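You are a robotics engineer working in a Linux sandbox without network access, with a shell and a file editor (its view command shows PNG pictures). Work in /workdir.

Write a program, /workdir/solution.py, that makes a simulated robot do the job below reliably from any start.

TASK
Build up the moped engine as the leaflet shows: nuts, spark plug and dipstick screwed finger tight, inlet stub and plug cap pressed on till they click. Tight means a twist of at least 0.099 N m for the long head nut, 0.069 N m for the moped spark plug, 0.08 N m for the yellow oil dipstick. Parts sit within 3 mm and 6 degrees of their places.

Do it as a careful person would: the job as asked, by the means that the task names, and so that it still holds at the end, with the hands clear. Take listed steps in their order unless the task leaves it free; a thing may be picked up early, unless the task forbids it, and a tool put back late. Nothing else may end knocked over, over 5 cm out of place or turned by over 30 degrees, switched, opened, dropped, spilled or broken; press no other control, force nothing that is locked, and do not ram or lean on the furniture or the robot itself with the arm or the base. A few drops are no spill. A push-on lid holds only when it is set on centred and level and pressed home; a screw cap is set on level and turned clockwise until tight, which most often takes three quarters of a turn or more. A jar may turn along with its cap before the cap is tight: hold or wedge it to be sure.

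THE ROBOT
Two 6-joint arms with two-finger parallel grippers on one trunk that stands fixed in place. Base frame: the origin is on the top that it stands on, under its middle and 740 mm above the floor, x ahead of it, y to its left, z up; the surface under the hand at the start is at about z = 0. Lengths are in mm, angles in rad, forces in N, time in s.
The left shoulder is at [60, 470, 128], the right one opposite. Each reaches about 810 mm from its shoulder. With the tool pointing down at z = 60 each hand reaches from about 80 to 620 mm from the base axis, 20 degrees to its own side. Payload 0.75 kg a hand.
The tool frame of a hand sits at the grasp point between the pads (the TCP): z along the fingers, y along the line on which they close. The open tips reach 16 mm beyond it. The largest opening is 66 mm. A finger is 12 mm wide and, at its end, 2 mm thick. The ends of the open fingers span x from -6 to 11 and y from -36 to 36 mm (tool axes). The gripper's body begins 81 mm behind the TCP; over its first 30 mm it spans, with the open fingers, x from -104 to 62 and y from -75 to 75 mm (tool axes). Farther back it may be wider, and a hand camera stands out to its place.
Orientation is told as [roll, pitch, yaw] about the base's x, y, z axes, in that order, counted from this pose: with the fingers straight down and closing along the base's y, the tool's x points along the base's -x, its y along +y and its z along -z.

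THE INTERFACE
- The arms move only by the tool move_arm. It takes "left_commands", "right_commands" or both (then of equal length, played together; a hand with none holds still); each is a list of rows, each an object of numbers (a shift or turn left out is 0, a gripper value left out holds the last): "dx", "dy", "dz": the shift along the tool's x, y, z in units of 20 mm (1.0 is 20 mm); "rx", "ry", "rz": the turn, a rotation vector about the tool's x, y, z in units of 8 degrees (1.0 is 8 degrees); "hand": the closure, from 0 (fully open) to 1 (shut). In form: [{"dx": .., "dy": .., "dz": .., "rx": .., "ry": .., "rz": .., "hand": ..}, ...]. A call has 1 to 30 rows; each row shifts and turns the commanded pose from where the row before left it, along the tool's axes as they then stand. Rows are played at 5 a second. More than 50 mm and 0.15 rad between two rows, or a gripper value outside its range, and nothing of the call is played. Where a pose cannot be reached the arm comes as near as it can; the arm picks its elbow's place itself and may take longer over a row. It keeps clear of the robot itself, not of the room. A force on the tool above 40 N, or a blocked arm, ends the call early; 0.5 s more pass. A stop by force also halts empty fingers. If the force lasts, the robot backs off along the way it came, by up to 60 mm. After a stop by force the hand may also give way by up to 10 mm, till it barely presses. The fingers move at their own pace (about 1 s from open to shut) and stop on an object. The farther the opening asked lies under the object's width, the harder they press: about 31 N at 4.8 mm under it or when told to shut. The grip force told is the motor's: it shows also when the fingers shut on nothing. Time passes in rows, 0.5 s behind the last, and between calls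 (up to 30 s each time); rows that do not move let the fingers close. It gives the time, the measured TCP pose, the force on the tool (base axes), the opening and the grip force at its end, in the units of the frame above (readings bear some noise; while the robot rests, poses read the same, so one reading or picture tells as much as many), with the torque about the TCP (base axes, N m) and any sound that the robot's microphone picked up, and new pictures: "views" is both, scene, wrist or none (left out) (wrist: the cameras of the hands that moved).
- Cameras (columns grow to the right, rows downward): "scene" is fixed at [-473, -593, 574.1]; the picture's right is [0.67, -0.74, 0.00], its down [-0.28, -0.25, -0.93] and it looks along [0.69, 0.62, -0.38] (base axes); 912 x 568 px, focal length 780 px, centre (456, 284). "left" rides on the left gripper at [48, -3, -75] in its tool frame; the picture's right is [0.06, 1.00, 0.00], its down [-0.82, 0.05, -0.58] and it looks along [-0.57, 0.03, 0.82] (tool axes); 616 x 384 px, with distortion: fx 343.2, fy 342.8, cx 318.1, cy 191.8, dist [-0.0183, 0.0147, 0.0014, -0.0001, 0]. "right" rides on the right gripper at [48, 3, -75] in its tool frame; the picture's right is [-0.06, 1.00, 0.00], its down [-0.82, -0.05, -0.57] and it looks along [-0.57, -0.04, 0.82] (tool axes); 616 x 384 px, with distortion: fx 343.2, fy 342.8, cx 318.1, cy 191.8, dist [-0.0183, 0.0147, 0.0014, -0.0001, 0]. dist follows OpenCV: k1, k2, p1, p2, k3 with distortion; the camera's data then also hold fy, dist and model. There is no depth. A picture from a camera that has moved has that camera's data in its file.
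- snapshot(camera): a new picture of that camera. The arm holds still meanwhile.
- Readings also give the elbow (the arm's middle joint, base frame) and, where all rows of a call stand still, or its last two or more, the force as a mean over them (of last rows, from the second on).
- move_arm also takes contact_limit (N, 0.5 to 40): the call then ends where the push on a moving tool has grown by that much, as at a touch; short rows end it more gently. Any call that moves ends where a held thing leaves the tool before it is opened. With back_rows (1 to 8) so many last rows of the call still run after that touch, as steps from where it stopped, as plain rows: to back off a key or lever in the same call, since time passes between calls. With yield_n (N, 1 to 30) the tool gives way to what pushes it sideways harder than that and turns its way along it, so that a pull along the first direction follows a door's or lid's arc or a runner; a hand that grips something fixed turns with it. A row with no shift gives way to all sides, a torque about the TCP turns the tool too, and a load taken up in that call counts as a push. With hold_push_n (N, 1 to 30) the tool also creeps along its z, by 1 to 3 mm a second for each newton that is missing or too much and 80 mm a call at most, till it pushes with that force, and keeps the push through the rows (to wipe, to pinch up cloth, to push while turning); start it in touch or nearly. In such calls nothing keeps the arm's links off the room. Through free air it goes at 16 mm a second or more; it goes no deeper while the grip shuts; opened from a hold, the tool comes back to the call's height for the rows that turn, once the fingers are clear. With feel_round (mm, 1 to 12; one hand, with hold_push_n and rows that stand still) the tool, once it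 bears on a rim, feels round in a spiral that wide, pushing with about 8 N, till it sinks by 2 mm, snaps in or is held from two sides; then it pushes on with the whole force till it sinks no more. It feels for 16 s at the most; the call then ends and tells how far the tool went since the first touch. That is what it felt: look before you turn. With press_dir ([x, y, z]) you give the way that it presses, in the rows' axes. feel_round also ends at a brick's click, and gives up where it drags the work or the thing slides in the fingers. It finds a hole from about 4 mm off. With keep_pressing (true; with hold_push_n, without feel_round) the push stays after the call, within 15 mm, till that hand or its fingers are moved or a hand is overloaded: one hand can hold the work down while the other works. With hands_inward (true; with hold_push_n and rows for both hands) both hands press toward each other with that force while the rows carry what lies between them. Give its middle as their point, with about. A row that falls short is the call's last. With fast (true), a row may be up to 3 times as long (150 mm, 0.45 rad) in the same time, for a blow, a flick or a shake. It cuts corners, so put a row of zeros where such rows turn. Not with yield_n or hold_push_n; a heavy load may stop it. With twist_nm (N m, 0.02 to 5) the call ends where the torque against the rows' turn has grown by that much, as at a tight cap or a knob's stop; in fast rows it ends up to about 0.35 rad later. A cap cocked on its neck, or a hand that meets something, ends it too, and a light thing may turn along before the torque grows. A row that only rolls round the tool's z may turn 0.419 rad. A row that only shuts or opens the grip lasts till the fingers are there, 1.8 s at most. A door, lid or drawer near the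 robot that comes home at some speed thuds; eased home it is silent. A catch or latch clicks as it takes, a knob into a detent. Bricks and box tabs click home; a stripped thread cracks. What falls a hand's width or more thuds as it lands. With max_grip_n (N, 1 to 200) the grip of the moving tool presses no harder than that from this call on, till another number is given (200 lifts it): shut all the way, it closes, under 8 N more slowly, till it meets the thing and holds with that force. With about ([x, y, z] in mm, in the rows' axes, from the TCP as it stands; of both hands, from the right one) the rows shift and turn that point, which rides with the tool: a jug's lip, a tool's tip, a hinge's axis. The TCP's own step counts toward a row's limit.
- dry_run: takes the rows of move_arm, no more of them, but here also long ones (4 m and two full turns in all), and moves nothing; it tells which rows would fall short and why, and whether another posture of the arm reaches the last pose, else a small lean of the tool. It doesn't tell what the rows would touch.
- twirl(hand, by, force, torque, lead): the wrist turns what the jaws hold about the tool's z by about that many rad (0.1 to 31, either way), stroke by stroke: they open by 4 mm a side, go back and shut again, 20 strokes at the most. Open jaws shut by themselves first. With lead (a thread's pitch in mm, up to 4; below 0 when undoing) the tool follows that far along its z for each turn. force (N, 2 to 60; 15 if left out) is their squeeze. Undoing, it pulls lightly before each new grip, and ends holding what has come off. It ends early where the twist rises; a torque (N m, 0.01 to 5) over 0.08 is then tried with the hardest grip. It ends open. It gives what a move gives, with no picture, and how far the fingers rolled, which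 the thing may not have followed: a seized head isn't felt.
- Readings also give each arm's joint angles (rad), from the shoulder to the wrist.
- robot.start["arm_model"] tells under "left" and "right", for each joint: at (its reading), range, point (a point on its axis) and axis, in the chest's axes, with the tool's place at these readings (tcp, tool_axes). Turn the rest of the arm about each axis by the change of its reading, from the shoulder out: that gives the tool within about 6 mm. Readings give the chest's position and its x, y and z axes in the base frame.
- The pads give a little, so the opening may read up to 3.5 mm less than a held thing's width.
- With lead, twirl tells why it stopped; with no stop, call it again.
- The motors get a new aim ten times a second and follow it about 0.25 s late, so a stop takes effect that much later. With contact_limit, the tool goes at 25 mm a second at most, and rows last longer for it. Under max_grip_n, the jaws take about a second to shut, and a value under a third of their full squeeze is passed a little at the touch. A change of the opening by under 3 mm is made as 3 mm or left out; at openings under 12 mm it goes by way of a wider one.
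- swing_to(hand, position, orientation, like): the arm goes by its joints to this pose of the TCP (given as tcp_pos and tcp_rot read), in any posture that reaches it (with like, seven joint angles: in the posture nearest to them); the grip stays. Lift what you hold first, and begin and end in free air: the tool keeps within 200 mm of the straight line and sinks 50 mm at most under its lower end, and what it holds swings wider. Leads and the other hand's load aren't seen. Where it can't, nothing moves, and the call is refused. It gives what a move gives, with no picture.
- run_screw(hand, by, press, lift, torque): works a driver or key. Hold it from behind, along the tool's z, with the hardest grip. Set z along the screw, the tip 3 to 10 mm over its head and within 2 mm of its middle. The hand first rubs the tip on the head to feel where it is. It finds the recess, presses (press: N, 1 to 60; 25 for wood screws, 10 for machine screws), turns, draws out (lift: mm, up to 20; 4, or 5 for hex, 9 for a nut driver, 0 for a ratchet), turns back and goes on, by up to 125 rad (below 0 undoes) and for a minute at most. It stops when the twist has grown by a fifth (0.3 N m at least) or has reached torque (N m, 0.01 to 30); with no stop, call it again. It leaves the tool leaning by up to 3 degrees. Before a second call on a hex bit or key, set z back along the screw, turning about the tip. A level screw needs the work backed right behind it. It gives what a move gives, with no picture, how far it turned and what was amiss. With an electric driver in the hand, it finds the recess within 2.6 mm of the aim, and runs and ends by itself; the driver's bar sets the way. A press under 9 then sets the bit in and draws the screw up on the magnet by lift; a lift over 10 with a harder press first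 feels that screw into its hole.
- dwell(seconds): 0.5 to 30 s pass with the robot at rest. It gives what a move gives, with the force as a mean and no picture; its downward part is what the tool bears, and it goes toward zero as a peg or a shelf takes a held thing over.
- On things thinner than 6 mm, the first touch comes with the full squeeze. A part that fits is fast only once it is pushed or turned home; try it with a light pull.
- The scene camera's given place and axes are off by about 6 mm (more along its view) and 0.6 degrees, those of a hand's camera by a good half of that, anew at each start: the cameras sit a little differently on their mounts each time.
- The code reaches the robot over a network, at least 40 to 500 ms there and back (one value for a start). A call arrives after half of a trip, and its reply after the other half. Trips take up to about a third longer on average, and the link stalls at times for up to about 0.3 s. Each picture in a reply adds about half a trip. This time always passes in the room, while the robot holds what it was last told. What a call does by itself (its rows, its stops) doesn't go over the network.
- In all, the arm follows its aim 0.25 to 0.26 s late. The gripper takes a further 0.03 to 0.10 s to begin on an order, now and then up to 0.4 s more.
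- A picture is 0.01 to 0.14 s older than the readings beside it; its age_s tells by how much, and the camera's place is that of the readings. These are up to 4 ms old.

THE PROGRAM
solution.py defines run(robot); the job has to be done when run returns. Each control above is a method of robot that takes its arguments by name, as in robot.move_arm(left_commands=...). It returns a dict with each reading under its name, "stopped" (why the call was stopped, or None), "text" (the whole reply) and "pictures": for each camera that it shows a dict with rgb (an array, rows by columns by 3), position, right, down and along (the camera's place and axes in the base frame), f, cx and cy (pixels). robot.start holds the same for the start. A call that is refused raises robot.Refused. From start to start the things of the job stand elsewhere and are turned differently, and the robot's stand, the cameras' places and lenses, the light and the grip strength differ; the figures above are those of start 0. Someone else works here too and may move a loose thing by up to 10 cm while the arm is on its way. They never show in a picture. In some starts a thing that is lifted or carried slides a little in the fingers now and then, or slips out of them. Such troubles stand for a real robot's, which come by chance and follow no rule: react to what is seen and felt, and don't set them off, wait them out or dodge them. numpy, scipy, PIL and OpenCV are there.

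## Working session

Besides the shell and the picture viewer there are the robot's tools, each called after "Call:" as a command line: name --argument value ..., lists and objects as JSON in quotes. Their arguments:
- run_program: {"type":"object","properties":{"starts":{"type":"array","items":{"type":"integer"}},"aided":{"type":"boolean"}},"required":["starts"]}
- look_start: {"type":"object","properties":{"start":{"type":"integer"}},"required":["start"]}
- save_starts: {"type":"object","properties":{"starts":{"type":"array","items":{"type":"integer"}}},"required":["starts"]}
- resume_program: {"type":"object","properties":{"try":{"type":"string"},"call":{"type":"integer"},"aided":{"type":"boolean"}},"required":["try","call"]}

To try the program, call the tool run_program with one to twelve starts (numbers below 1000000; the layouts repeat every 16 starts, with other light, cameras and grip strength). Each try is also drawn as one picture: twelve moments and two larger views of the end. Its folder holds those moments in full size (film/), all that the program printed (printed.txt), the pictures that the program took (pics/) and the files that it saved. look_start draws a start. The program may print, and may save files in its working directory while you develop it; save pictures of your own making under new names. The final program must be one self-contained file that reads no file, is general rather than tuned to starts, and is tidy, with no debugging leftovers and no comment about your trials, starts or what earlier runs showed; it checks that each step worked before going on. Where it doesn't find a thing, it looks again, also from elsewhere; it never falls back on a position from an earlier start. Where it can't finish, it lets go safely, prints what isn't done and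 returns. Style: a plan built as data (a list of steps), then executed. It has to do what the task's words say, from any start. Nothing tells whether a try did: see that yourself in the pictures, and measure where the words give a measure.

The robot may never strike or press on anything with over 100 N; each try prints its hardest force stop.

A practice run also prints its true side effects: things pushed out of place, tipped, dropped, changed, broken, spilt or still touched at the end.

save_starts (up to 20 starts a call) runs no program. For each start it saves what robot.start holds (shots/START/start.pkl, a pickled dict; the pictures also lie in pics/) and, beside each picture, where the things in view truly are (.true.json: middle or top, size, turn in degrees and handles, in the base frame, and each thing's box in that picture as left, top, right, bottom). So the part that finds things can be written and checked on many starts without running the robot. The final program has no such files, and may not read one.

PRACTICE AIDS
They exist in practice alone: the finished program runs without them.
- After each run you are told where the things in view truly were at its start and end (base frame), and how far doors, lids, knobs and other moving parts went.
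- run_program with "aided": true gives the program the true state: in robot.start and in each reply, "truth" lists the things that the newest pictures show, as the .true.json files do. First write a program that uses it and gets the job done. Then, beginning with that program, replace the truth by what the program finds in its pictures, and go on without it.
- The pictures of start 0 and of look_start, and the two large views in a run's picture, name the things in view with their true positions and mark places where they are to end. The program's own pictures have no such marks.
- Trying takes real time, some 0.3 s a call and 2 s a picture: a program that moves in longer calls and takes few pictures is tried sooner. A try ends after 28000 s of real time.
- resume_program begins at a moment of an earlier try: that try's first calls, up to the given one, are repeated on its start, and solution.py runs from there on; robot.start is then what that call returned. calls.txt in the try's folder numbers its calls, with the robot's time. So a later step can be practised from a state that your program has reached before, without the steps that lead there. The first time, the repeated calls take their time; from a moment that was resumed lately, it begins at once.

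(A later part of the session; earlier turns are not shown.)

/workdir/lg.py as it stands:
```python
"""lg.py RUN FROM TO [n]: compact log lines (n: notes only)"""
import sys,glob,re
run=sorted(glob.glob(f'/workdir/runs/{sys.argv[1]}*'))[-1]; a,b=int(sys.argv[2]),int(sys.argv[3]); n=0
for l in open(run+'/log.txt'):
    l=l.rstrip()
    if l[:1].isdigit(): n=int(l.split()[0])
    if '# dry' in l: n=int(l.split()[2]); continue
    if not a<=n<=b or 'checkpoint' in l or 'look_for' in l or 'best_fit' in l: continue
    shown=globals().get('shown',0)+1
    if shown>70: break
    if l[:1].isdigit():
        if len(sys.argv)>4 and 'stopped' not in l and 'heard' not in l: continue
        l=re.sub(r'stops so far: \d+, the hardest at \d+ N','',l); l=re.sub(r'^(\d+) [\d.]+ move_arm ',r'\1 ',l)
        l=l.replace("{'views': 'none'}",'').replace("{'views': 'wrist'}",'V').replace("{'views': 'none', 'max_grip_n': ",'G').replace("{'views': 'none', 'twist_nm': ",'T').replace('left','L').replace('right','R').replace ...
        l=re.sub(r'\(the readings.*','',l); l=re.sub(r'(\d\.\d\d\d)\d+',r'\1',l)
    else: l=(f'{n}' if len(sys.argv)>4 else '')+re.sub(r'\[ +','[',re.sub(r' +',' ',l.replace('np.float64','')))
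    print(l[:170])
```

Call:
run_program --starts '[48,49,50,51,52,53,54,63]'

```text
start 48: the program ran to its end; ended at 2952 s after 1501 calls; force stops 0; side effects: none; picture: runs/044_start48/film.png
truly, at the start (base frame, mm): green base gasket middle [313.0, 459.0, 25.0], turned -90.0 degrees; cylinder barrel middle [176.0, 232.0, 35.0], turned 179.0 degrees; copper head gasket middle [423.0, 459.0, 25.0], turned -90.0 degrees; cylinder head middle [344.0, 324.0, 18.0], turned -95.0 degrees; thick head washer middle [210.0, -96.0, 22.0], turned -91.0 degrees; thick head washer middle [210.0, -136.0, 22.0], turned -91.0 degrees; thick head washer middle [209.0, -176.0, 22.0], turned -91.0 degrees; thick head washer middle [208.0, -216.0, 22.0], turned -91.0 degrees; reed valve block middle [401.0, 47.0, 23.0], turned -178.0 degrees; long head nut middle [306.0, -243.0, 19.0], turned 69.0 degrees; long head nut middle [353.0, -60.0, 7.0], turned 41.0 degrees; long head nut middle [251.0, -60.0, 12.0], turned 89.0 degrees; long head nut middle [98.0, -100.0, 7.0], turned 29.0 degrees; black inlet stub middle [269.0, -316.0, 21.0], turned 55.0 degrees; yellow oil dipstick middle [473.0, -250.0, 14.0], turned -34.0 degrees; moped spark plug middle [365.0, -186.0, 64.0], turned -91.0 degrees
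truly, at the end (base frame, mm): cylinder barrel middle [295.0, 165.0, 137.0], turned -89.0 degrees; cylinder head middle [295.0, 154.0, 191.0], turned -90.0 degrees; thick head washer middle [323.0, 127.0, 196.0], turned -95.0 degrees; thick head washer middle [323.0, 183.0, 196.0], turned 87.0 degrees; reed valve block middle [295.0, 71.0, 89.0], turned -90.0 degrees; long head nut middle [267.0, 183.0, 211.0], turned -1.0 degrees; long head nut middle [323.0, 127.0, 211.0], turned -116.0 degrees; long head nut middle [323.0, 183.0, 211.0], turned -55.0 degrees; long head nut middle [267.0, 127.0, 211.0], turned -101.0 degrees; black inlet stub middle [295.0, 71.0, 112.0], turned -137.0 degrees; yellow oil dipstick middle [295.0, 9.0, 100.0], turned -59.0 degrees; moped spark plug middle [295.0, 154.0, 211.0], turned -30.0 degrees; red plug cap middle [295.0, 154.0, 246.0], turned -67.0 degrees; jet needle middle [375.0, -383.0, 44.0], turned -90.0 degrees; brass float middle [302.0, -395.0, 38.0], turned -90.0 degrees; float chamber lid middle [237.0, -442.0, 32.0], turned -90.0 degrees
block@100 stub@203 dipstick@316 gasket@348 barrel@384 gasket@411 head@439 washer@491 washer@541 washer@590 washer@647 nut@774 nut@919 [934] Trouble: the head nut slipped out of the fingers.
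[980] Trouble: the fingers missed the head nut.
nut@1131 nut@1287 plug@1423 cap@1499 ALL DONE

start 49: the program ran to its end; ended at 1327 s after 601 calls; force stops 0; side effects: none; picture: runs/044_start49/film.png
truly, at the start (base frame, mm): green base gasket middle [349.0, 432.0, 25.0], turned -84.0 degrees; cylinder barrel middle [150.0, 224.0, 35.0], turned 47.0 degrees; copper head gasket middle [458.0, 443.0, 25.0], turned -84.0 degrees; cylinder head middle [324.0, 265.0, 18.0], turned -65.0 degrees; thick head washer middle [225.0, -152.0, 22.0], turned -90.0 degrees; thick head washer middle [225.0, -192.0, 22.0], turned -90.0 degrees; thick head washer middle [225.0, -232.0, 22.0], turned -90.0 degrees; thick head washer middle [225.0, -272.0, 22.0], turned -90.0 degrees; reed valve block middle [134.0, -90.0, 23.0], turned 28.0 degrees; long head nut middle [146.0, 121.0, 7.0], turned 104.0 degrees; long head nut middle [125.0, 57.0, 7.0], turned 137.0 degrees; long head nut middle [315.0, -317.0, 19.0], turned 85.0 degrees; long head nut middle [154.0, -13.0, 7.0], turned -129.0 degrees; black inlet stub middle [172.0, -244.0, 16.0], turned -81.0 degrees; yellow oil dipstick middle [406.0, -79.0, 24.0], turned -9.0 degrees; moped spark plug middle [381.0, -240.0, 64.0], turned -90.0 degrees
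truly, at the end (base frame, mm): cylinder barrel middle [295.0, 115.0, 137.0], turned -90.0 degrees; cylinder head middle [294.0, 105.0, 191.0], turned -90.0 degrees; thick head washer middle [323.0, 77.0, 197.0], turned -157.0 degrees; thick head washer middle [225.0, -192.0, 22.0], turned -90.0 degrees; thick head washer middle [267.0, 133.0, 197.0], turned -156.0 degrees; thick head washer middle [279.0, 49.0, 94.0], turned -157.0 degrees; reed valve block middle [295.0, 21.0, 89.0], turned 90.0 degrees; long head nut middle [146.0, 121.0, 7.0], turned 104.0 degrees; long head nut middle [125.0, 57.0, 7.0], turned 137.0 degrees; long head nut middle [315.0, -317.0, 19.0], turned 87.0 degrees; long head nut middle [154.0, -13.0, 7.0], turned -129.0 degrees; black inlet stub middle [295.0, 21.0, 112.0], turned 120.0 degrees; yellow oil dipstick middle [295.0, -41.0, 100.0], turned -116.0 degrees; moped spark plug middle [381.0, -240.0, 64.0], turned -90.0 degrees; red plug cap middle [400.0, -115.0, 10.0], turned -107.0 degrees; jet needle middle [375.0, -433.0, 44.0], turned -90.0 degrees
block@69 stub@114 dipstick@249 gasket@279 [297] Trouble: the barrel slipped out of the fingers.
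barrel@349 gasket@377 head@405 washer@460 washer@511 [552] Trouble: the washer slipped out of the fingers.
[575] Trouble: the washer does not sit on its seat.
[579] Trouble: no hand can get at the washer.
[583] Trouble: no hand can get at the washer.
[587] Trouble: no hand can get at the washer.
[591] Trouble: no hand can get at the washer.
[595] Trouble: no hand can get at the washer.
[599] Trouble: no hand can get at the washer.
GAVE UP the washer could not be mounted

start 50: the program ran to its end; ended at 3254 s after 1492 calls; force stops 0; side effects: none; picture: runs/044_start50/film.png
truly, at the start (base frame, mm): green base gasket middle [275.0, 446.0, 25.0], turned -100.0 degrees; cylinder barrel middle [181.0, 291.0, 35.0], turned 173.0 degrees; copper head gasket middle [383.0, 427.0, 25.0], turned -100.0 degrees; cylinder head middle [330.0, 282.0, 18.0], turned -107.0 degrees; thick head washer middle [223.0, -176.0, 22.0], turned -89.0 degrees; thick head washer middle [224.0, -216.0, 22.0], turned -89.0 degrees; thick head washer middle [225.0, -256.0, 22.0], turned -89.0 degrees; thick head washer middle [225.0, -296.0, 22.0], turned -89.0 degrees; reed valve block middle [177.0, -167.0, 23.0], turned -6.0 degrees; long head nut middle [125.0, 147.0, 7.0], turned -166.0 degrees; long head nut middle [242.0, -330.0, 19.0], turned -9.0 degrees; long head nut middle [188.0, -350.0, 7.0], turned -155.0 degrees; long head nut middle [199.0, -102.0, 7.0], turned 118.0 degrees; black inlet stub middle [277.0, -157.0, 28.0], turned -177.0 degrees; yellow oil dipstick middle [341.0, -281.0, 26.0], turned 59.0 degrees; moped spark plug middle [381.0, -262.0, 64.0], turned -89.0 degrees
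truly, at the end (base frame, mm): cylinder barrel middle [295.0, 115.0, 137.0], turned -90.0 degrees; cylinder head middle [295.0, 105.0, 191.0], turned -91.0 degrees; thick head washer middle [267.0, 133.0, 196.0], turned -81.0 degrees; thick head washer middle [323.0, 77.0, 196.0], turned -70.0 degrees; thick head washer middle [267.0, 77.0, 196.0], turned -93.0 degrees; reed valve block middle [295.0, 20.0, 89.0], turned 90.0 degrees; long head nut middle [267.0, 133.0, 211.0], turned 0.0 degrees; long head nut middle [267.0, 77.0, 211.0], turned -81.0 degrees; long head nut middle [323.0, 77.0, 211.0], turned -71.0 degrees; black inlet stub middle [295.0, 20.0, 112.0], turned -153.0 degrees; yellow oil dipstick middle [295.0, -41.0, 100.0], turned 59.0 degrees; moped spark plug middle [295.0, 105.0, 211.0], turned -28.0 degrees; red plug cap middle [295.0, 105.0, 246.0], turned -28.0 degrees; jet needle middle [375.0, -433.0, 44.0], turned -90.0 degrees; brass float middle [302.0, -445.0, 38.0], turned -90.0 degrees; float chamber lid middle [237.0, -492.0, 32.0], turned -90.0 degrees
block@103 stub@169 dipstick@300 gasket@337 barrel@376 gasket@404 head@432 washer@496 washer@559 washer@624 washer@682 [703] Trouble: the fingers missed the head nut.
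nut@853 nut@994 nut@1135 nut@1270 plug@1406 cap@1490 ALL DONE

start 51: the program ran to its end; ended at 2944 s after 1465 calls; force stops 0; side effects: none; picture: runs/044_start51/film.png
truly, at the start (base frame, mm): green base gasket middle [368.0, 383.0, 25.0], turned -112.0 degrees; cylinder barrel middle [128.0, 231.0, 35.0], turned -1.0 degrees; copper head gasket middle [470.0, 342.0, 25.0], turned -112.0 degrees; cylinder head middle [141.0, 85.0, 18.0], turned -77.0 degrees; thick head washer middle [225.0, -152.0, 22.0], turned -90.0 degrees; thick head washer middle [225.0, -192.0, 22.0], turned -90.0 degrees; thick head washer middle [225.0, -232.0, 22.0], turned -90.0 degrees; thick head washer middle [225.0, -272.0, 22.0], turned -90.0 degrees; reed valve block middle [397.0, 33.0, 23.0], turned -173.0 degrees; long head nut middle [319.0, -340.0, 19.0], turned -138.0 degrees; long head nut middle [219.0, -103.0, 7.0], turned -87.0 degrees; long head nut middle [126.0, -171.0, 7.0], turned -72.0 degrees; black inlet stub middle [336.0, -94.0, 16.0], turned 102.0 degrees; yellow oil dipstick middle [166.0, -122.0, 14.0], turned 125.0 degrees; moped spark plug middle [381.0, -240.0, 64.0], turned -90.0 degrees; red plug cap middle [150.0, -70.0, 10.0], turned -76.0 degrees
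truly, at the end (base frame, mm): cylinder barrel middle [295.0, 115.0, 137.0], turned -90.0 degrees; cylinder head middle [296.0, 105.0, 191.0], turned 90.0 degrees; thick head washer middle [323.0, 77.0, 196.0], turned -105.0 degrees; thick head washer middle [267.0, 77.0, 196.0], turned -114.0 degrees; reed valve block middle [295.0, 21.0, 89.0], turned -90.0 degrees; long head nut middle [267.0, 133.0, 211.0], turned -119.0 degrees; long head nut middle [323.0, 133.0, 211.0], turned 7.0 degrees; long head nut middle [267.0, 77.0, 211.0], turned -76.0 degrees; long head nut middle [323.0, 77.0, 211.0], turned -172.0 degrees; black inlet stub middle [295.0, 21.0, 112.0], turned 92.0 degrees; yellow oil dipstick middle [295.0, -41.0, 100.0], turned 73.0 degrees; moped spark plug middle [296.0, 105.0, 211.0], turned -10.0 degrees; red plug cap middle [296.0, 105.0, 246.0], turned 36.0 degrees; jet needle middle [375.0, -433.0, 44.0], turned -90.0 degrees; brass float middle [302.0, -445.0, 38.0], turned -90.0 degrees; float chamber lid middle [237.0, -492.0, 32.0], turned -90.0 degrees
block@85 stub@132 dipstick@245 gasket@276 barrel@317 gasket@350 head@381 [412] Trouble: the washer is not where it was.
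washer@496 washer@550 washer@607 washer@667 nut@822 [843] Trouble: the head nut slipped out of the fingers.
nut@999 nut@1134 nut@1269 plug@1398 cap@1463 ALL DONE

start 52: the program ran to its end; ended at 2773 s after 1332 calls; force stops 0; side effects: none; picture: runs/044_start52/film.png
truly, at the start (base frame, mm): green base gasket middle [347.0, 415.0, 25.0], turned -86.0 degrees; cylinder barrel middle [126.0, 203.0, 35.0], turned 67.0 degrees; copper head gasket middle [456.0, 423.0, 25.0], turned -86.0 degrees; cylinder head middle [315.0, 279.0, 18.0], turned 15.0 degrees; thick head washer middle [225.0, -152.0, 22.0], turned -90.0 degrees; thick head washer middle [225.0, -192.0, 22.0], turned -90.0 degrees; thick head washer middle [225.0, -232.0, 22.0], turned -90.0 degrees; thick head washer middle [225.0, -272.0, 22.0], turned -90.0 degrees; reed valve block middle [336.0, -260.0, 35.0], turned -2.0 degrees; long head nut middle [407.0, 10.0, 7.0], turned -137.0 degrees; long head nut middle [78.0, -170.0, 7.0], turned 64.0 degrees; long head nut middle [488.0, -300.0, 7.0], turned -16.0 degrees; long head nut middle [491.0, -205.0, 7.0], turned -39.0 degrees; black inlet stub middle [210.0, -90.0, 16.0], turned -126.0 degrees; yellow oil dipstick middle [309.0, -100.0, 14.0], turned 36.0 degrees; moped spark plug middle [381.0, -240.0, 64.0], turned -90.0 degrees
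truly, at the end (base frame, mm): cylinder barrel middle [296.0, 115.0, 137.0], turned -91.0 degrees; cylinder head middle [295.0, 105.0, 191.0], turned 90.0 degrees; thick head washer middle [323.0, 77.0, 196.0], turned -96.0 degrees; thick head washer middle [267.0, 133.0, 196.0], turned -96.0 degrees; thick head washer middle [267.0, 77.0, 196.0], turned -98.0 degrees; long head nut middle [323.0, 133.0, 211.0], turned 5.0 degrees; long head nut middle [267.0, 133.0, 211.0], turned 2.0 degrees; long head nut middle [323.0, 77.0, 211.0], turned -29.0 degrees; long head nut middle [267.0, 77.0, 211.0], turned -44.0 degrees; yellow oil dipstick middle [295.0, -41.0, 100.0], turned 32.0 degrees; moped spark plug middle [295.0, 105.0, 211.0], turned -15.0 degrees; red plug cap middle [295.0, 105.0, 246.0], turned -45.0 degrees; jet needle middle [375.0, -433.0, 44.0], turned -90.0 degrees; brass float middle [302.0, -445.0, 38.0], turned -90.0 degrees; float chamber lid middle [237.0, -492.0, 32.0], turned -90.0 degrees; slide spring middle [375.0, -493.0, 35.0], turned -90.0 degrees
block@66 stub@111 dipstick@244 gasket@274 barrel@308 gasket@335 head@363 washer@414 washer@465 washer@514 washer@566 [617] Trouble: the head nut sits askew in the fingers.
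nut@733 nut@862 nut@1004 nut@1130 plug@1262 cap@1330 ALL DONE

start 53: the program ran to its end; ended at 2593 s after 1356 calls; force stops 0; side effects: none; picture: runs/044_start53/film.png
truly, at the start (base frame, mm): green base gasket middle [396.0, 409.0, 25.0], turned -56.0 degrees; cylinder barrel middle [146.0, 96.0, 35.0], turned 138.0 degrees; copper head gasket middle [487.0, 471.0, 25.0], turned -56.0 degrees; cylinder head middle [212.0, 332.0, 18.0], turned 9.0 degrees; thick head washer middle [229.0, -109.0, 22.0], turned -89.0 degrees; thick head washer middle [230.0, -149.0, 22.0], turned -89.0 degrees; thick head washer middle [230.0, -189.0, 22.0], turned -89.0 degrees; thick head washer middle [231.0, -229.0, 22.0], turned -89.0 degrees; reed valve block middle [330.0, -278.0, 35.0], turned 109.0 degrees; long head nut middle [399.0, 38.0, 7.0], turned 17.0 degrees; long head nut middle [348.0, -169.0, 19.0], turned -8.0 degrees; long head nut middle [371.0, -44.0, 7.0], turned -126.0 degrees; long head nut middle [217.0, -289.0, 19.0], turned 178.0 degrees; black inlet stub middle [210.0, -23.0, 20.0], turned -85.0 degrees; yellow oil dipstick middle [472.0, -270.0, 15.0], turned 138.0 degrees; moped spark plug middle [386.0, -194.0, 64.0], turned -89.0 degrees
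truly, at the end (base frame, mm): cylinder barrel middle [295.0, 165.0, 137.0], turned -91.0 degrees; cylinder head middle [296.0, 155.0, 191.0], turned 90.0 degrees; thick head washer middle [267.0, 183.0, 196.0], turned -96.0 degrees; thick head washer middle [323.0, 127.0, 196.0], turned -96.0 degrees; thick head washer middle [267.0, 127.0, 196.0], turned -93.0 degrees; thick head washer middle [323.0, 183.0, 196.0], turned 86.0 degrees; reed valve block middle [295.0, 71.0, 89.0], turned -90.0 degrees; long head nut middle [267.0, 127.0, 211.0], turned -87.0 degrees; long head nut middle [323.0, 183.0, 211.0], turned -1.0 degrees; long head nut middle [267.0, 183.0, 211.0], turned 0.0 degrees; long head nut middle [323.0, 127.0, 211.0], turned -38.0 degrees; black inlet stub middle [295.0, 71.0, 112.0], turned -38.0 degrees; yellow oil dipstick middle [295.0, 9.0, 100.0], turned -44.0 degrees; moped spark plug middle [296.0, 155.0, 211.0], turned -45.0 degrees; red plug cap middle [296.0, 155.0, 246.0], turned -80.0 degrees; jet needle middle [375.0, -383.0, 44.0], turned -90.0 degrees
block@75 stub@138 dipstick@257 gasket@286 barrel@317 gasket@345 head@377 washer@428 washer@478 washer@530 washer@583 nut@744 nut@882 nut@1011 nut@1151 plug@1290 cap@1354 ALL DONE

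start 54: the program ran to its end; ended at 2886 s after 1547 calls; force stops 0; side effects: none; picture: runs/044_start54/film.png
truly, at the start (base frame, mm): green base gasket middle [261.0, 397.0, 25.0], turned -86.0 degrees; cylinder barrel middle [69.0, 216.0, 35.0], turned -73.0 degrees; copper head gasket middle [371.0, 404.0, 25.0], turned -86.0 degrees; cylinder head middle [320.0, 260.0, 18.0], turned -104.0 degrees; thick head washer middle [222.0, -161.0, 22.0], turned -90.0 degrees; thick head washer middle [222.0, -201.0, 22.0], turned -90.0 degrees; thick head washer middle [222.0, -241.0, 22.0], turned -90.0 degrees; thick head washer middle [222.0, -281.0, 22.0], turned -90.0 degrees; reed valve block middle [136.0, -132.0, 23.0], turned -122.0 degrees; long head nut middle [265.0, -110.0, 7.0], turned -141.0 degrees; long head nut middle [316.0, -93.0, 7.0], turned -50.0 degrees; long head nut middle [480.0, -177.0, 7.0], turned -157.0 degrees; long head nut middle [465.0, -229.0, 7.0], turned -92.0 degrees; black inlet stub middle [358.0, -94.0, 16.0], turned -101.0 degrees; yellow oil dipstick middle [334.0, -348.0, 26.0], turned -91.0 degrees; moped spark plug middle [378.0, -249.0, 64.0], turned -90.0 degrees
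truly, at the end (base frame, mm): cylinder barrel middle [295.0, 115.0, 137.0], turned -90.0 degrees; cylinder head middle [295.0, 105.0, 191.0], turned -90.0 degrees; thick head washer middle [323.0, 77.0, 196.0], turned -94.0 degrees; thick head washer middle [267.0, 78.0, 196.0], turned -94.0 degrees; reed valve block middle [295.0, 21.0, 89.0], turned -90.0 degrees; long head nut middle [323.0, 133.0, 211.0], turned -66.0 degrees; long head nut middle [267.0, 133.0, 211.0], turned -58.0 degrees; long head nut middle [267.0, 77.0, 211.0], turned -85.0 degrees; long head nut middle [323.0, 77.0, 211.0], turned -10.0 degrees; black inlet stub middle [295.0, 21.0, 112.0], turned 101.0 degrees; yellow oil dipstick middle [295.0, -41.0, 100.0], turned 85.0 degrees; moped spark plug middle [295.0, 105.0, 211.0], turned -45.0 degrees; red plug cap middle [295.0, 105.0, 246.0], turned -165.0 degrees; jet needle middle [375.0, -433.0, 44.0], turned -90.0 degrees; brass float middle [302.0, -445.0, 38.0], turned -90.0 degrees; float chamber lid middle [237.0, -492.0, 32.0], turned -90.0 degrees
block@92 stub@159 [225] Trouble: the dipstick sits askew in the fingers.
[254] Trouble: the fingers missed the dipstick.
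[284] Trouble: the fingers missed the dipstick.
dipstick@424 gasket@460 barrel@492 gasket@521 head@549 washer@608 washer@671 washer@725 washer@787 nut@910 [941] Trouble: the fingers missed the head nut.
nut@1079 nut@1204 nut@1327 plug@1466 cap@1545 ALL DONE

start 63: the program ran to its end; ended at 3381 s after 1675 calls; force stops 0; side effects: none; picture: runs/044_start63/film.png
truly, at the start (base frame, mm): green base gasket middle [294.0, 490.0, 25.0], turned -104.0 degrees; cylinder barrel middle [212.0, 313.0, 35.0], turned 114.0 degrees; copper head gasket middle [401.0, 463.0, 25.0], turned -104.0 degrees; cylinder head middle [364.0, 325.0, 18.0], turned -93.0 degrees; thick head washer middle [225.0, -102.0, 22.0], turned -90.0 degrees; thick head washer middle [225.0, -142.0, 22.0], turned -90.0 degrees; thick head washer middle [225.0, -182.0, 22.0], turned -90.0 degrees; thick head washer middle [225.0, -222.0, 22.0], turned -90.0 degrees; reed valve block middle [448.0, -265.0, 23.0], turned 170.0 degrees; long head nut middle [122.0, -29.0, 7.0], turned 168.0 degrees; long head nut middle [156.0, -91.0, 7.0], turned 47.0 degrees; long head nut middle [160.0, 70.0, 7.0], turned -144.0 degrees; long head nut middle [158.0, -373.0, 7.0], turned -102.0 degrees; black inlet stub middle [274.0, -249.0, 28.0], turned -73.0 degrees; yellow oil dipstick middle [358.0, -26.0, 22.0], turned -94.0 degrees; moped spark plug middle [381.0, -190.0, 64.0], turned -90.0 degrees
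truly, at the end (base frame, mm): cylinder barrel middle [295.0, 165.0, 137.0], turned -90.0 degrees; cylinder head middle [295.0, 155.0, 191.0], turned -90.0 degrees; thick head washer middle [323.0, 127.0, 196.0], turned -22.0 degrees; thick head washer middle [323.0, 183.0, 196.0], turned -20.0 degrees; reed valve block middle [295.0, 71.0, 89.0], turned 90.0 degrees; long head nut middle [323.0, 127.0, 211.0], turned 6.0 degrees; long head nut middle [267.0, 127.0, 211.0], turned 97.0 degrees; long head nut middle [267.0, 183.0, 211.0], turned 2.0 degrees; long head nut middle [323.0, 183.0, 211.0], turned 8.0 degrees; black inlet stub middle [295.0, 71.0, 112.0], turned -104.0 degrees; yellow oil dipstick middle [295.0, 9.0, 100.0], turned 72.0 degrees; moped spark plug middle [295.0, 155.0, 211.0], turned -45.0 degrees; red plug cap middle [295.0, 155.0, 246.0], turned -26.0 degrees; jet needle middle [375.0, -383.0, 44.0], turned -90.0 degrees; brass float middle [302.0, -395.0, 38.0], turned -90.0 degrees; float chamber lid middle [237.0, -442.0, 32.0], turned -90.0 degrees
block@133 stub@205 [220] Trouble: the fingers missed the dipstick.
[331] Trouble: the right arm was stopped in row 3 (right hand): the held thing left the tool; the commanded pose is now the measured one.
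[337] Trouble: the dipstick is not fast.
dipstick@384 gasket@419 barrel@457 gasket@485 head@513 washer@573 washer@626 washer@678 washer@730 nut@892 nut@1063 [1108] Trouble: the head nut slipped out of the fingers.
nut@1256 nut@1446 [1479] Trouble: the spark plug slipped out of the fingers.
plug@1605 cap@1673 ALL DONE
```

```bash
cd /workdir && python3 lg.py 044_start49 512 602 | cut -c1-230 | head -130
```

```text
513 L 10  [270.4 387.8 289.8] [1.6 -1.8 2.4] [0.0 0.02 0.02] 25.0 0.0
515 R 13 V [252.0 -264.0 82.5] [-2.1 -1.2 -0.5] [-0.05 0.0 -0.03] 26.9 0.0
517 R 17 V [228.4 -282.5 82.4] [0.9 2.0 -0.1] [-0.04 0.04 -0.01] 26.9 0.0
 # sight washer 2 34 [227. -266. 21.] -> [([227.0, -266.0, 21.0], 0), ([227.0, -266.0, 21.0], 0)] 0s
 # pick washer [227. -266. 21.] ((-3.0), 'right', 'z', -3, 'd', 4, 'open', 29, 'tilt', 0) 0.0s
518 R 2 G200} [228.3 -282.6 82.3] [1.8 1.9 0.5] [-0.02 0.04 -0.01] 29.9 0.0
520 R 10 V [235.6 -271.5 66.6] [-1.1 -2.3 0.3] [0.05 0.0 0.07] 29.9 0.2
521 R 4  [235.4 -271.2 48.1] [0.2 1.3 1.7] [0.0 0.03 0.02] 29.9 0.1
522 R 2  [232.7 -272.5 46.4] [0.8 -0.2 0.9] [0.07 -0.01 0.04] 29.9 0.0
523 R 3  [234.2 -270.8 33.9] [0.0 1.1 0.7] [-0.01 0.01 -0.06] 29.9 0.1
524 R 2 G200} [234.0 -271.7 33.1] [-0.1 0.6 6.1] [-0.07 0.03 -0.06] 14.9 27.3
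525 R 7 V [236.2 -271.6 66.9] [-0.7 0.4 -1.7] [0.01 -0.05 0.0] 14.9 28.4
 # held moved [0.1 -0.5 0.2] [-0. 0.3 -0. ] off plan [1.6 -0.5 -0.6] [-0. 0.6 -0. ] q0.64
527 R 13 V [136.8 -94.7 33.5] [-0.7 0.9 1.3] [-0.04 0.01 -0.02] 14.9 28.2
 # held moved [-0. -0.1 -0. ] [0. -0. 0.] off plan [1.5 -0.6 -0.7] [-0. 0.6 0. ] q0.67
528 R 4  [136.3 -94.4 19.6] [-0.2 0.8 0.7] [-0.03 0.03 -0.03] 14.9 27.7
529 R 2 G200} [136.0 -96.0 18.2] [-0.3 -1.0 0.6] [0.03 -0.01 -0.02] 26.9 0.0
530 R 4  [138.1 -95.2 53.7] [1.1 0.3 -1.8] [0.03 0.0 0.05] 26.9 0.1
 # pick washer [128. -93. 6.] ((-2.6), 'left', 'z', -3, 'd', 4, 'open', 29, 'tilt', 0) 0.0s
532 R 17  [269.4 -414.1 288.7] [-1.5 -0.6 -1.6] [0.06 -0.02 -0.03] 26.9 0.1
534 L 25 V [125.3 -87.6 81.4] [-1.0 0.7 1.2] [0.06 0.01 0.04] 25.0 0.0
536 L 15 V [107.6 -92.6 77.2] [0.2 4.8 0.6] [0.0 0.04 -0.05] 25.0 0.0
 # sight washer 2 34 [128. -93. 6.] -> [([127.0, -94.0, 1.0], 0), ([128.0, -92.0, 5.0], 0)] 0s
 # pick washer [127. -94. 1.] ((-2.7), 'left', 'z', -3, 'd', 4, 'open', 29, 'tilt', 0) 0.0s
537 L 2 G200} [106.9 -93.9 77.3] [0.9 0.0 1.0] [0.04 0.01 0.0] 29.0 0.1
539 L 9 V [121.1 -106.4 50.3] [-0.9 6.7 -0.1] [-0.02 -0.01 0.02] 29.0 0.0
540 L 3  [121.3 -107.4 31.9] [0.1 -0.7 0.4] [0.02 -0.02 0.0] 29.0 0.0
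541 L 2  [120.9 -104.6 27.1] [-0.7 2.3 0.5] [0.01 -0.02 -0.01] 29.0 0.0
542 L 2  [121.3 -105.4 32.0] [-0.7 5.8 -0.3] [-0.02 -0.01 0.0] 29.0 0.1
543 L 3  [121.5 -106.9 20.8] [0.4 -3.9 8.6] [0.22 0.03 0.03] 28.6 0.1
544 L 2 G200} [121.9 -106.6 20.8] [0.5 -0.9 6.2] [0.13 -0.01 0.07] 15.8 28.3
545 L 7 V [121.4 -104.0 51.1] [-0.1 0.1 -2.3] [-0.01 0.01 -0.02] 15.8 27.9
 # held moved [-0.3 -0. 0.3] [-0. 0.3 -0. ] off plan [0.5 -0. 3.3] [-0. 0.5 -0. ] q0.66
547 L 17 V [256.7 54.2 257.7] [3.1 -5.9 2.1] [0.04 0.01 0.01] 15.0 28.0
549 L 11 V [302.9 59.0 261.3] [-2.4 3.1 -2.0] [0.02 0.04 0.05] 15.0 27.7
551 L 26 V [258.0 44.3 269.4] [1.4 -0.8 1.3] [0.03 0.0 0.0] 0.0 21.6 stopped in row 14 (L hand): the held thing L the tool; the commanded pose is now the measured one hea
552 1205.7 swing_to L 0 {'hand': 'L' 'like': [1.107 0.4 0.0 0.876 0.072 1.812 0.007]} [258.0 44.3 269.4] [0.2 -1.8 1.0] [0.0 -0.03 -0.02] 0.0 21.0
 # Trouble: the washer slipped out of the fingers.
553 L 2 G200} [257.9 44.3 269.4] [0.8 -0.7 -0.6] [-0.02 -0.02 0.0] 9.9 0.1
555 L 16 V [254.0 59.0 265.6] [-1.3 3.1 -2.4] [0.01 0.0 0.0] 9.9 0.0
557 L 24 V [248.6 82.5 265.7] [1.8 -3.5 1.3] [-0.02 -0.03 -0.05] 9.9 0.0
 # sits False [0. 0. 0.] True
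559 L 14 V [247.2 23.9 268.9] [-3.3 4.9 -3.0] [-0.04 -0.04 -0.01] 9.9 0.0
561 L 18 V [155.7 177.1 189.4] [0.2 -3.5 0.7] [0.04 0.01 0.05] 9.9 0.2
563 L 12  [272.1 386.8 286.3] [-2.7 0.5 -2.0] [0.0 -0.02 0.05] 9.9 0.0
565 R 20 V [242.2 -98.1 273.5] [-1.1 -2.4 -1.5] [-0.06 0.01 -0.09] 26.9 0.1
567 R 14 V [329.0 -61.2 312.6] [-4.0 -4.6 -4.1] [0.02 -0.03 -0.04] 26.9 0.1
 # sight washer 4 130 [265. 83. 197.] -> [([277.0, 55.0, 93.0], 0)] 2s
569 R 21  [266.9 -414.7 292.3] [1.8 1.8 1.2] [0.04 -0.01 0.03] 26.9 0.2
571 L 19 V [225.5 50.4 210.3] [-0.2 -1.6 1.6] [0.06 0.0 -0.03] 9.9 0.1
573 L 16 V [241.9 10.1 215.9] [-1.6 5.1 -2.1] [-0.03 0.02 -0.02] 9.9 0.1
575 L 11 V [268.6 43.6 302.4] [3.0 -4.0 1.8] [0.02 0.01 0.03] 9.9 0.1
 # sight washer 3 34 [277. 55. 93.] -> [([277.0, 54.0, 94.0], 0), ([277.0, 54.0, 94.0], 0)] 1s
 # Trouble: the washer does not sit on its seat.
 # pick washer [277. 54. 94.] None 0.6s
577 L 16 V [228.9 23.9 211.3] [-0.6 -0.3 0.6] [-0.05 0.0 -0.03] 9.9 0.0
579 L 17 V [269.2 43.7 304.5] [0.9 -1.9 -0.6] [0.02 0.02 -0.01] 9.9 0.1
 # sight washer 2 34 [277. 54. 94.] -> [([277.0, 54.0, 93.0], 0)] 0s
 # pick washer [277. 54. 93.] None 0.6s
 # bring TROUBLE no hand can get at the washer
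 # Trouble: no hand can get at the washer.
 # pick washer [277. 54. 93.] None 0.6s
581 L 17 V [229.2 23.6 212.1] [0.0 -0.7 1.5] [0.01 0.03 0.02] 9.9 0.2
583 L 17 V [269.1 44.3 302.7] [-0.9 -0.6 -2.0] [0.0 -0.03 -0.01] 9.9 0.0
 # sight washer 2 34 [277. 54. 93.] -> [([277.0, 55.0, 93.0], 0)] 0s
 # pick washer [277. 55. 93.] None 0.6s
 # bring TROUBLE no hand can get at the washer
 # Trouble: no hand can get at the washer.
 # pick washer [277. 55. 93.] None 0.6s
585 L 17 V [231.0 24.7 209.1] [0.3 -1.6 1.4] [0.02 0.04 0.01] 9.9 0.1
```

View /workdir/runs/044_start49/film.png

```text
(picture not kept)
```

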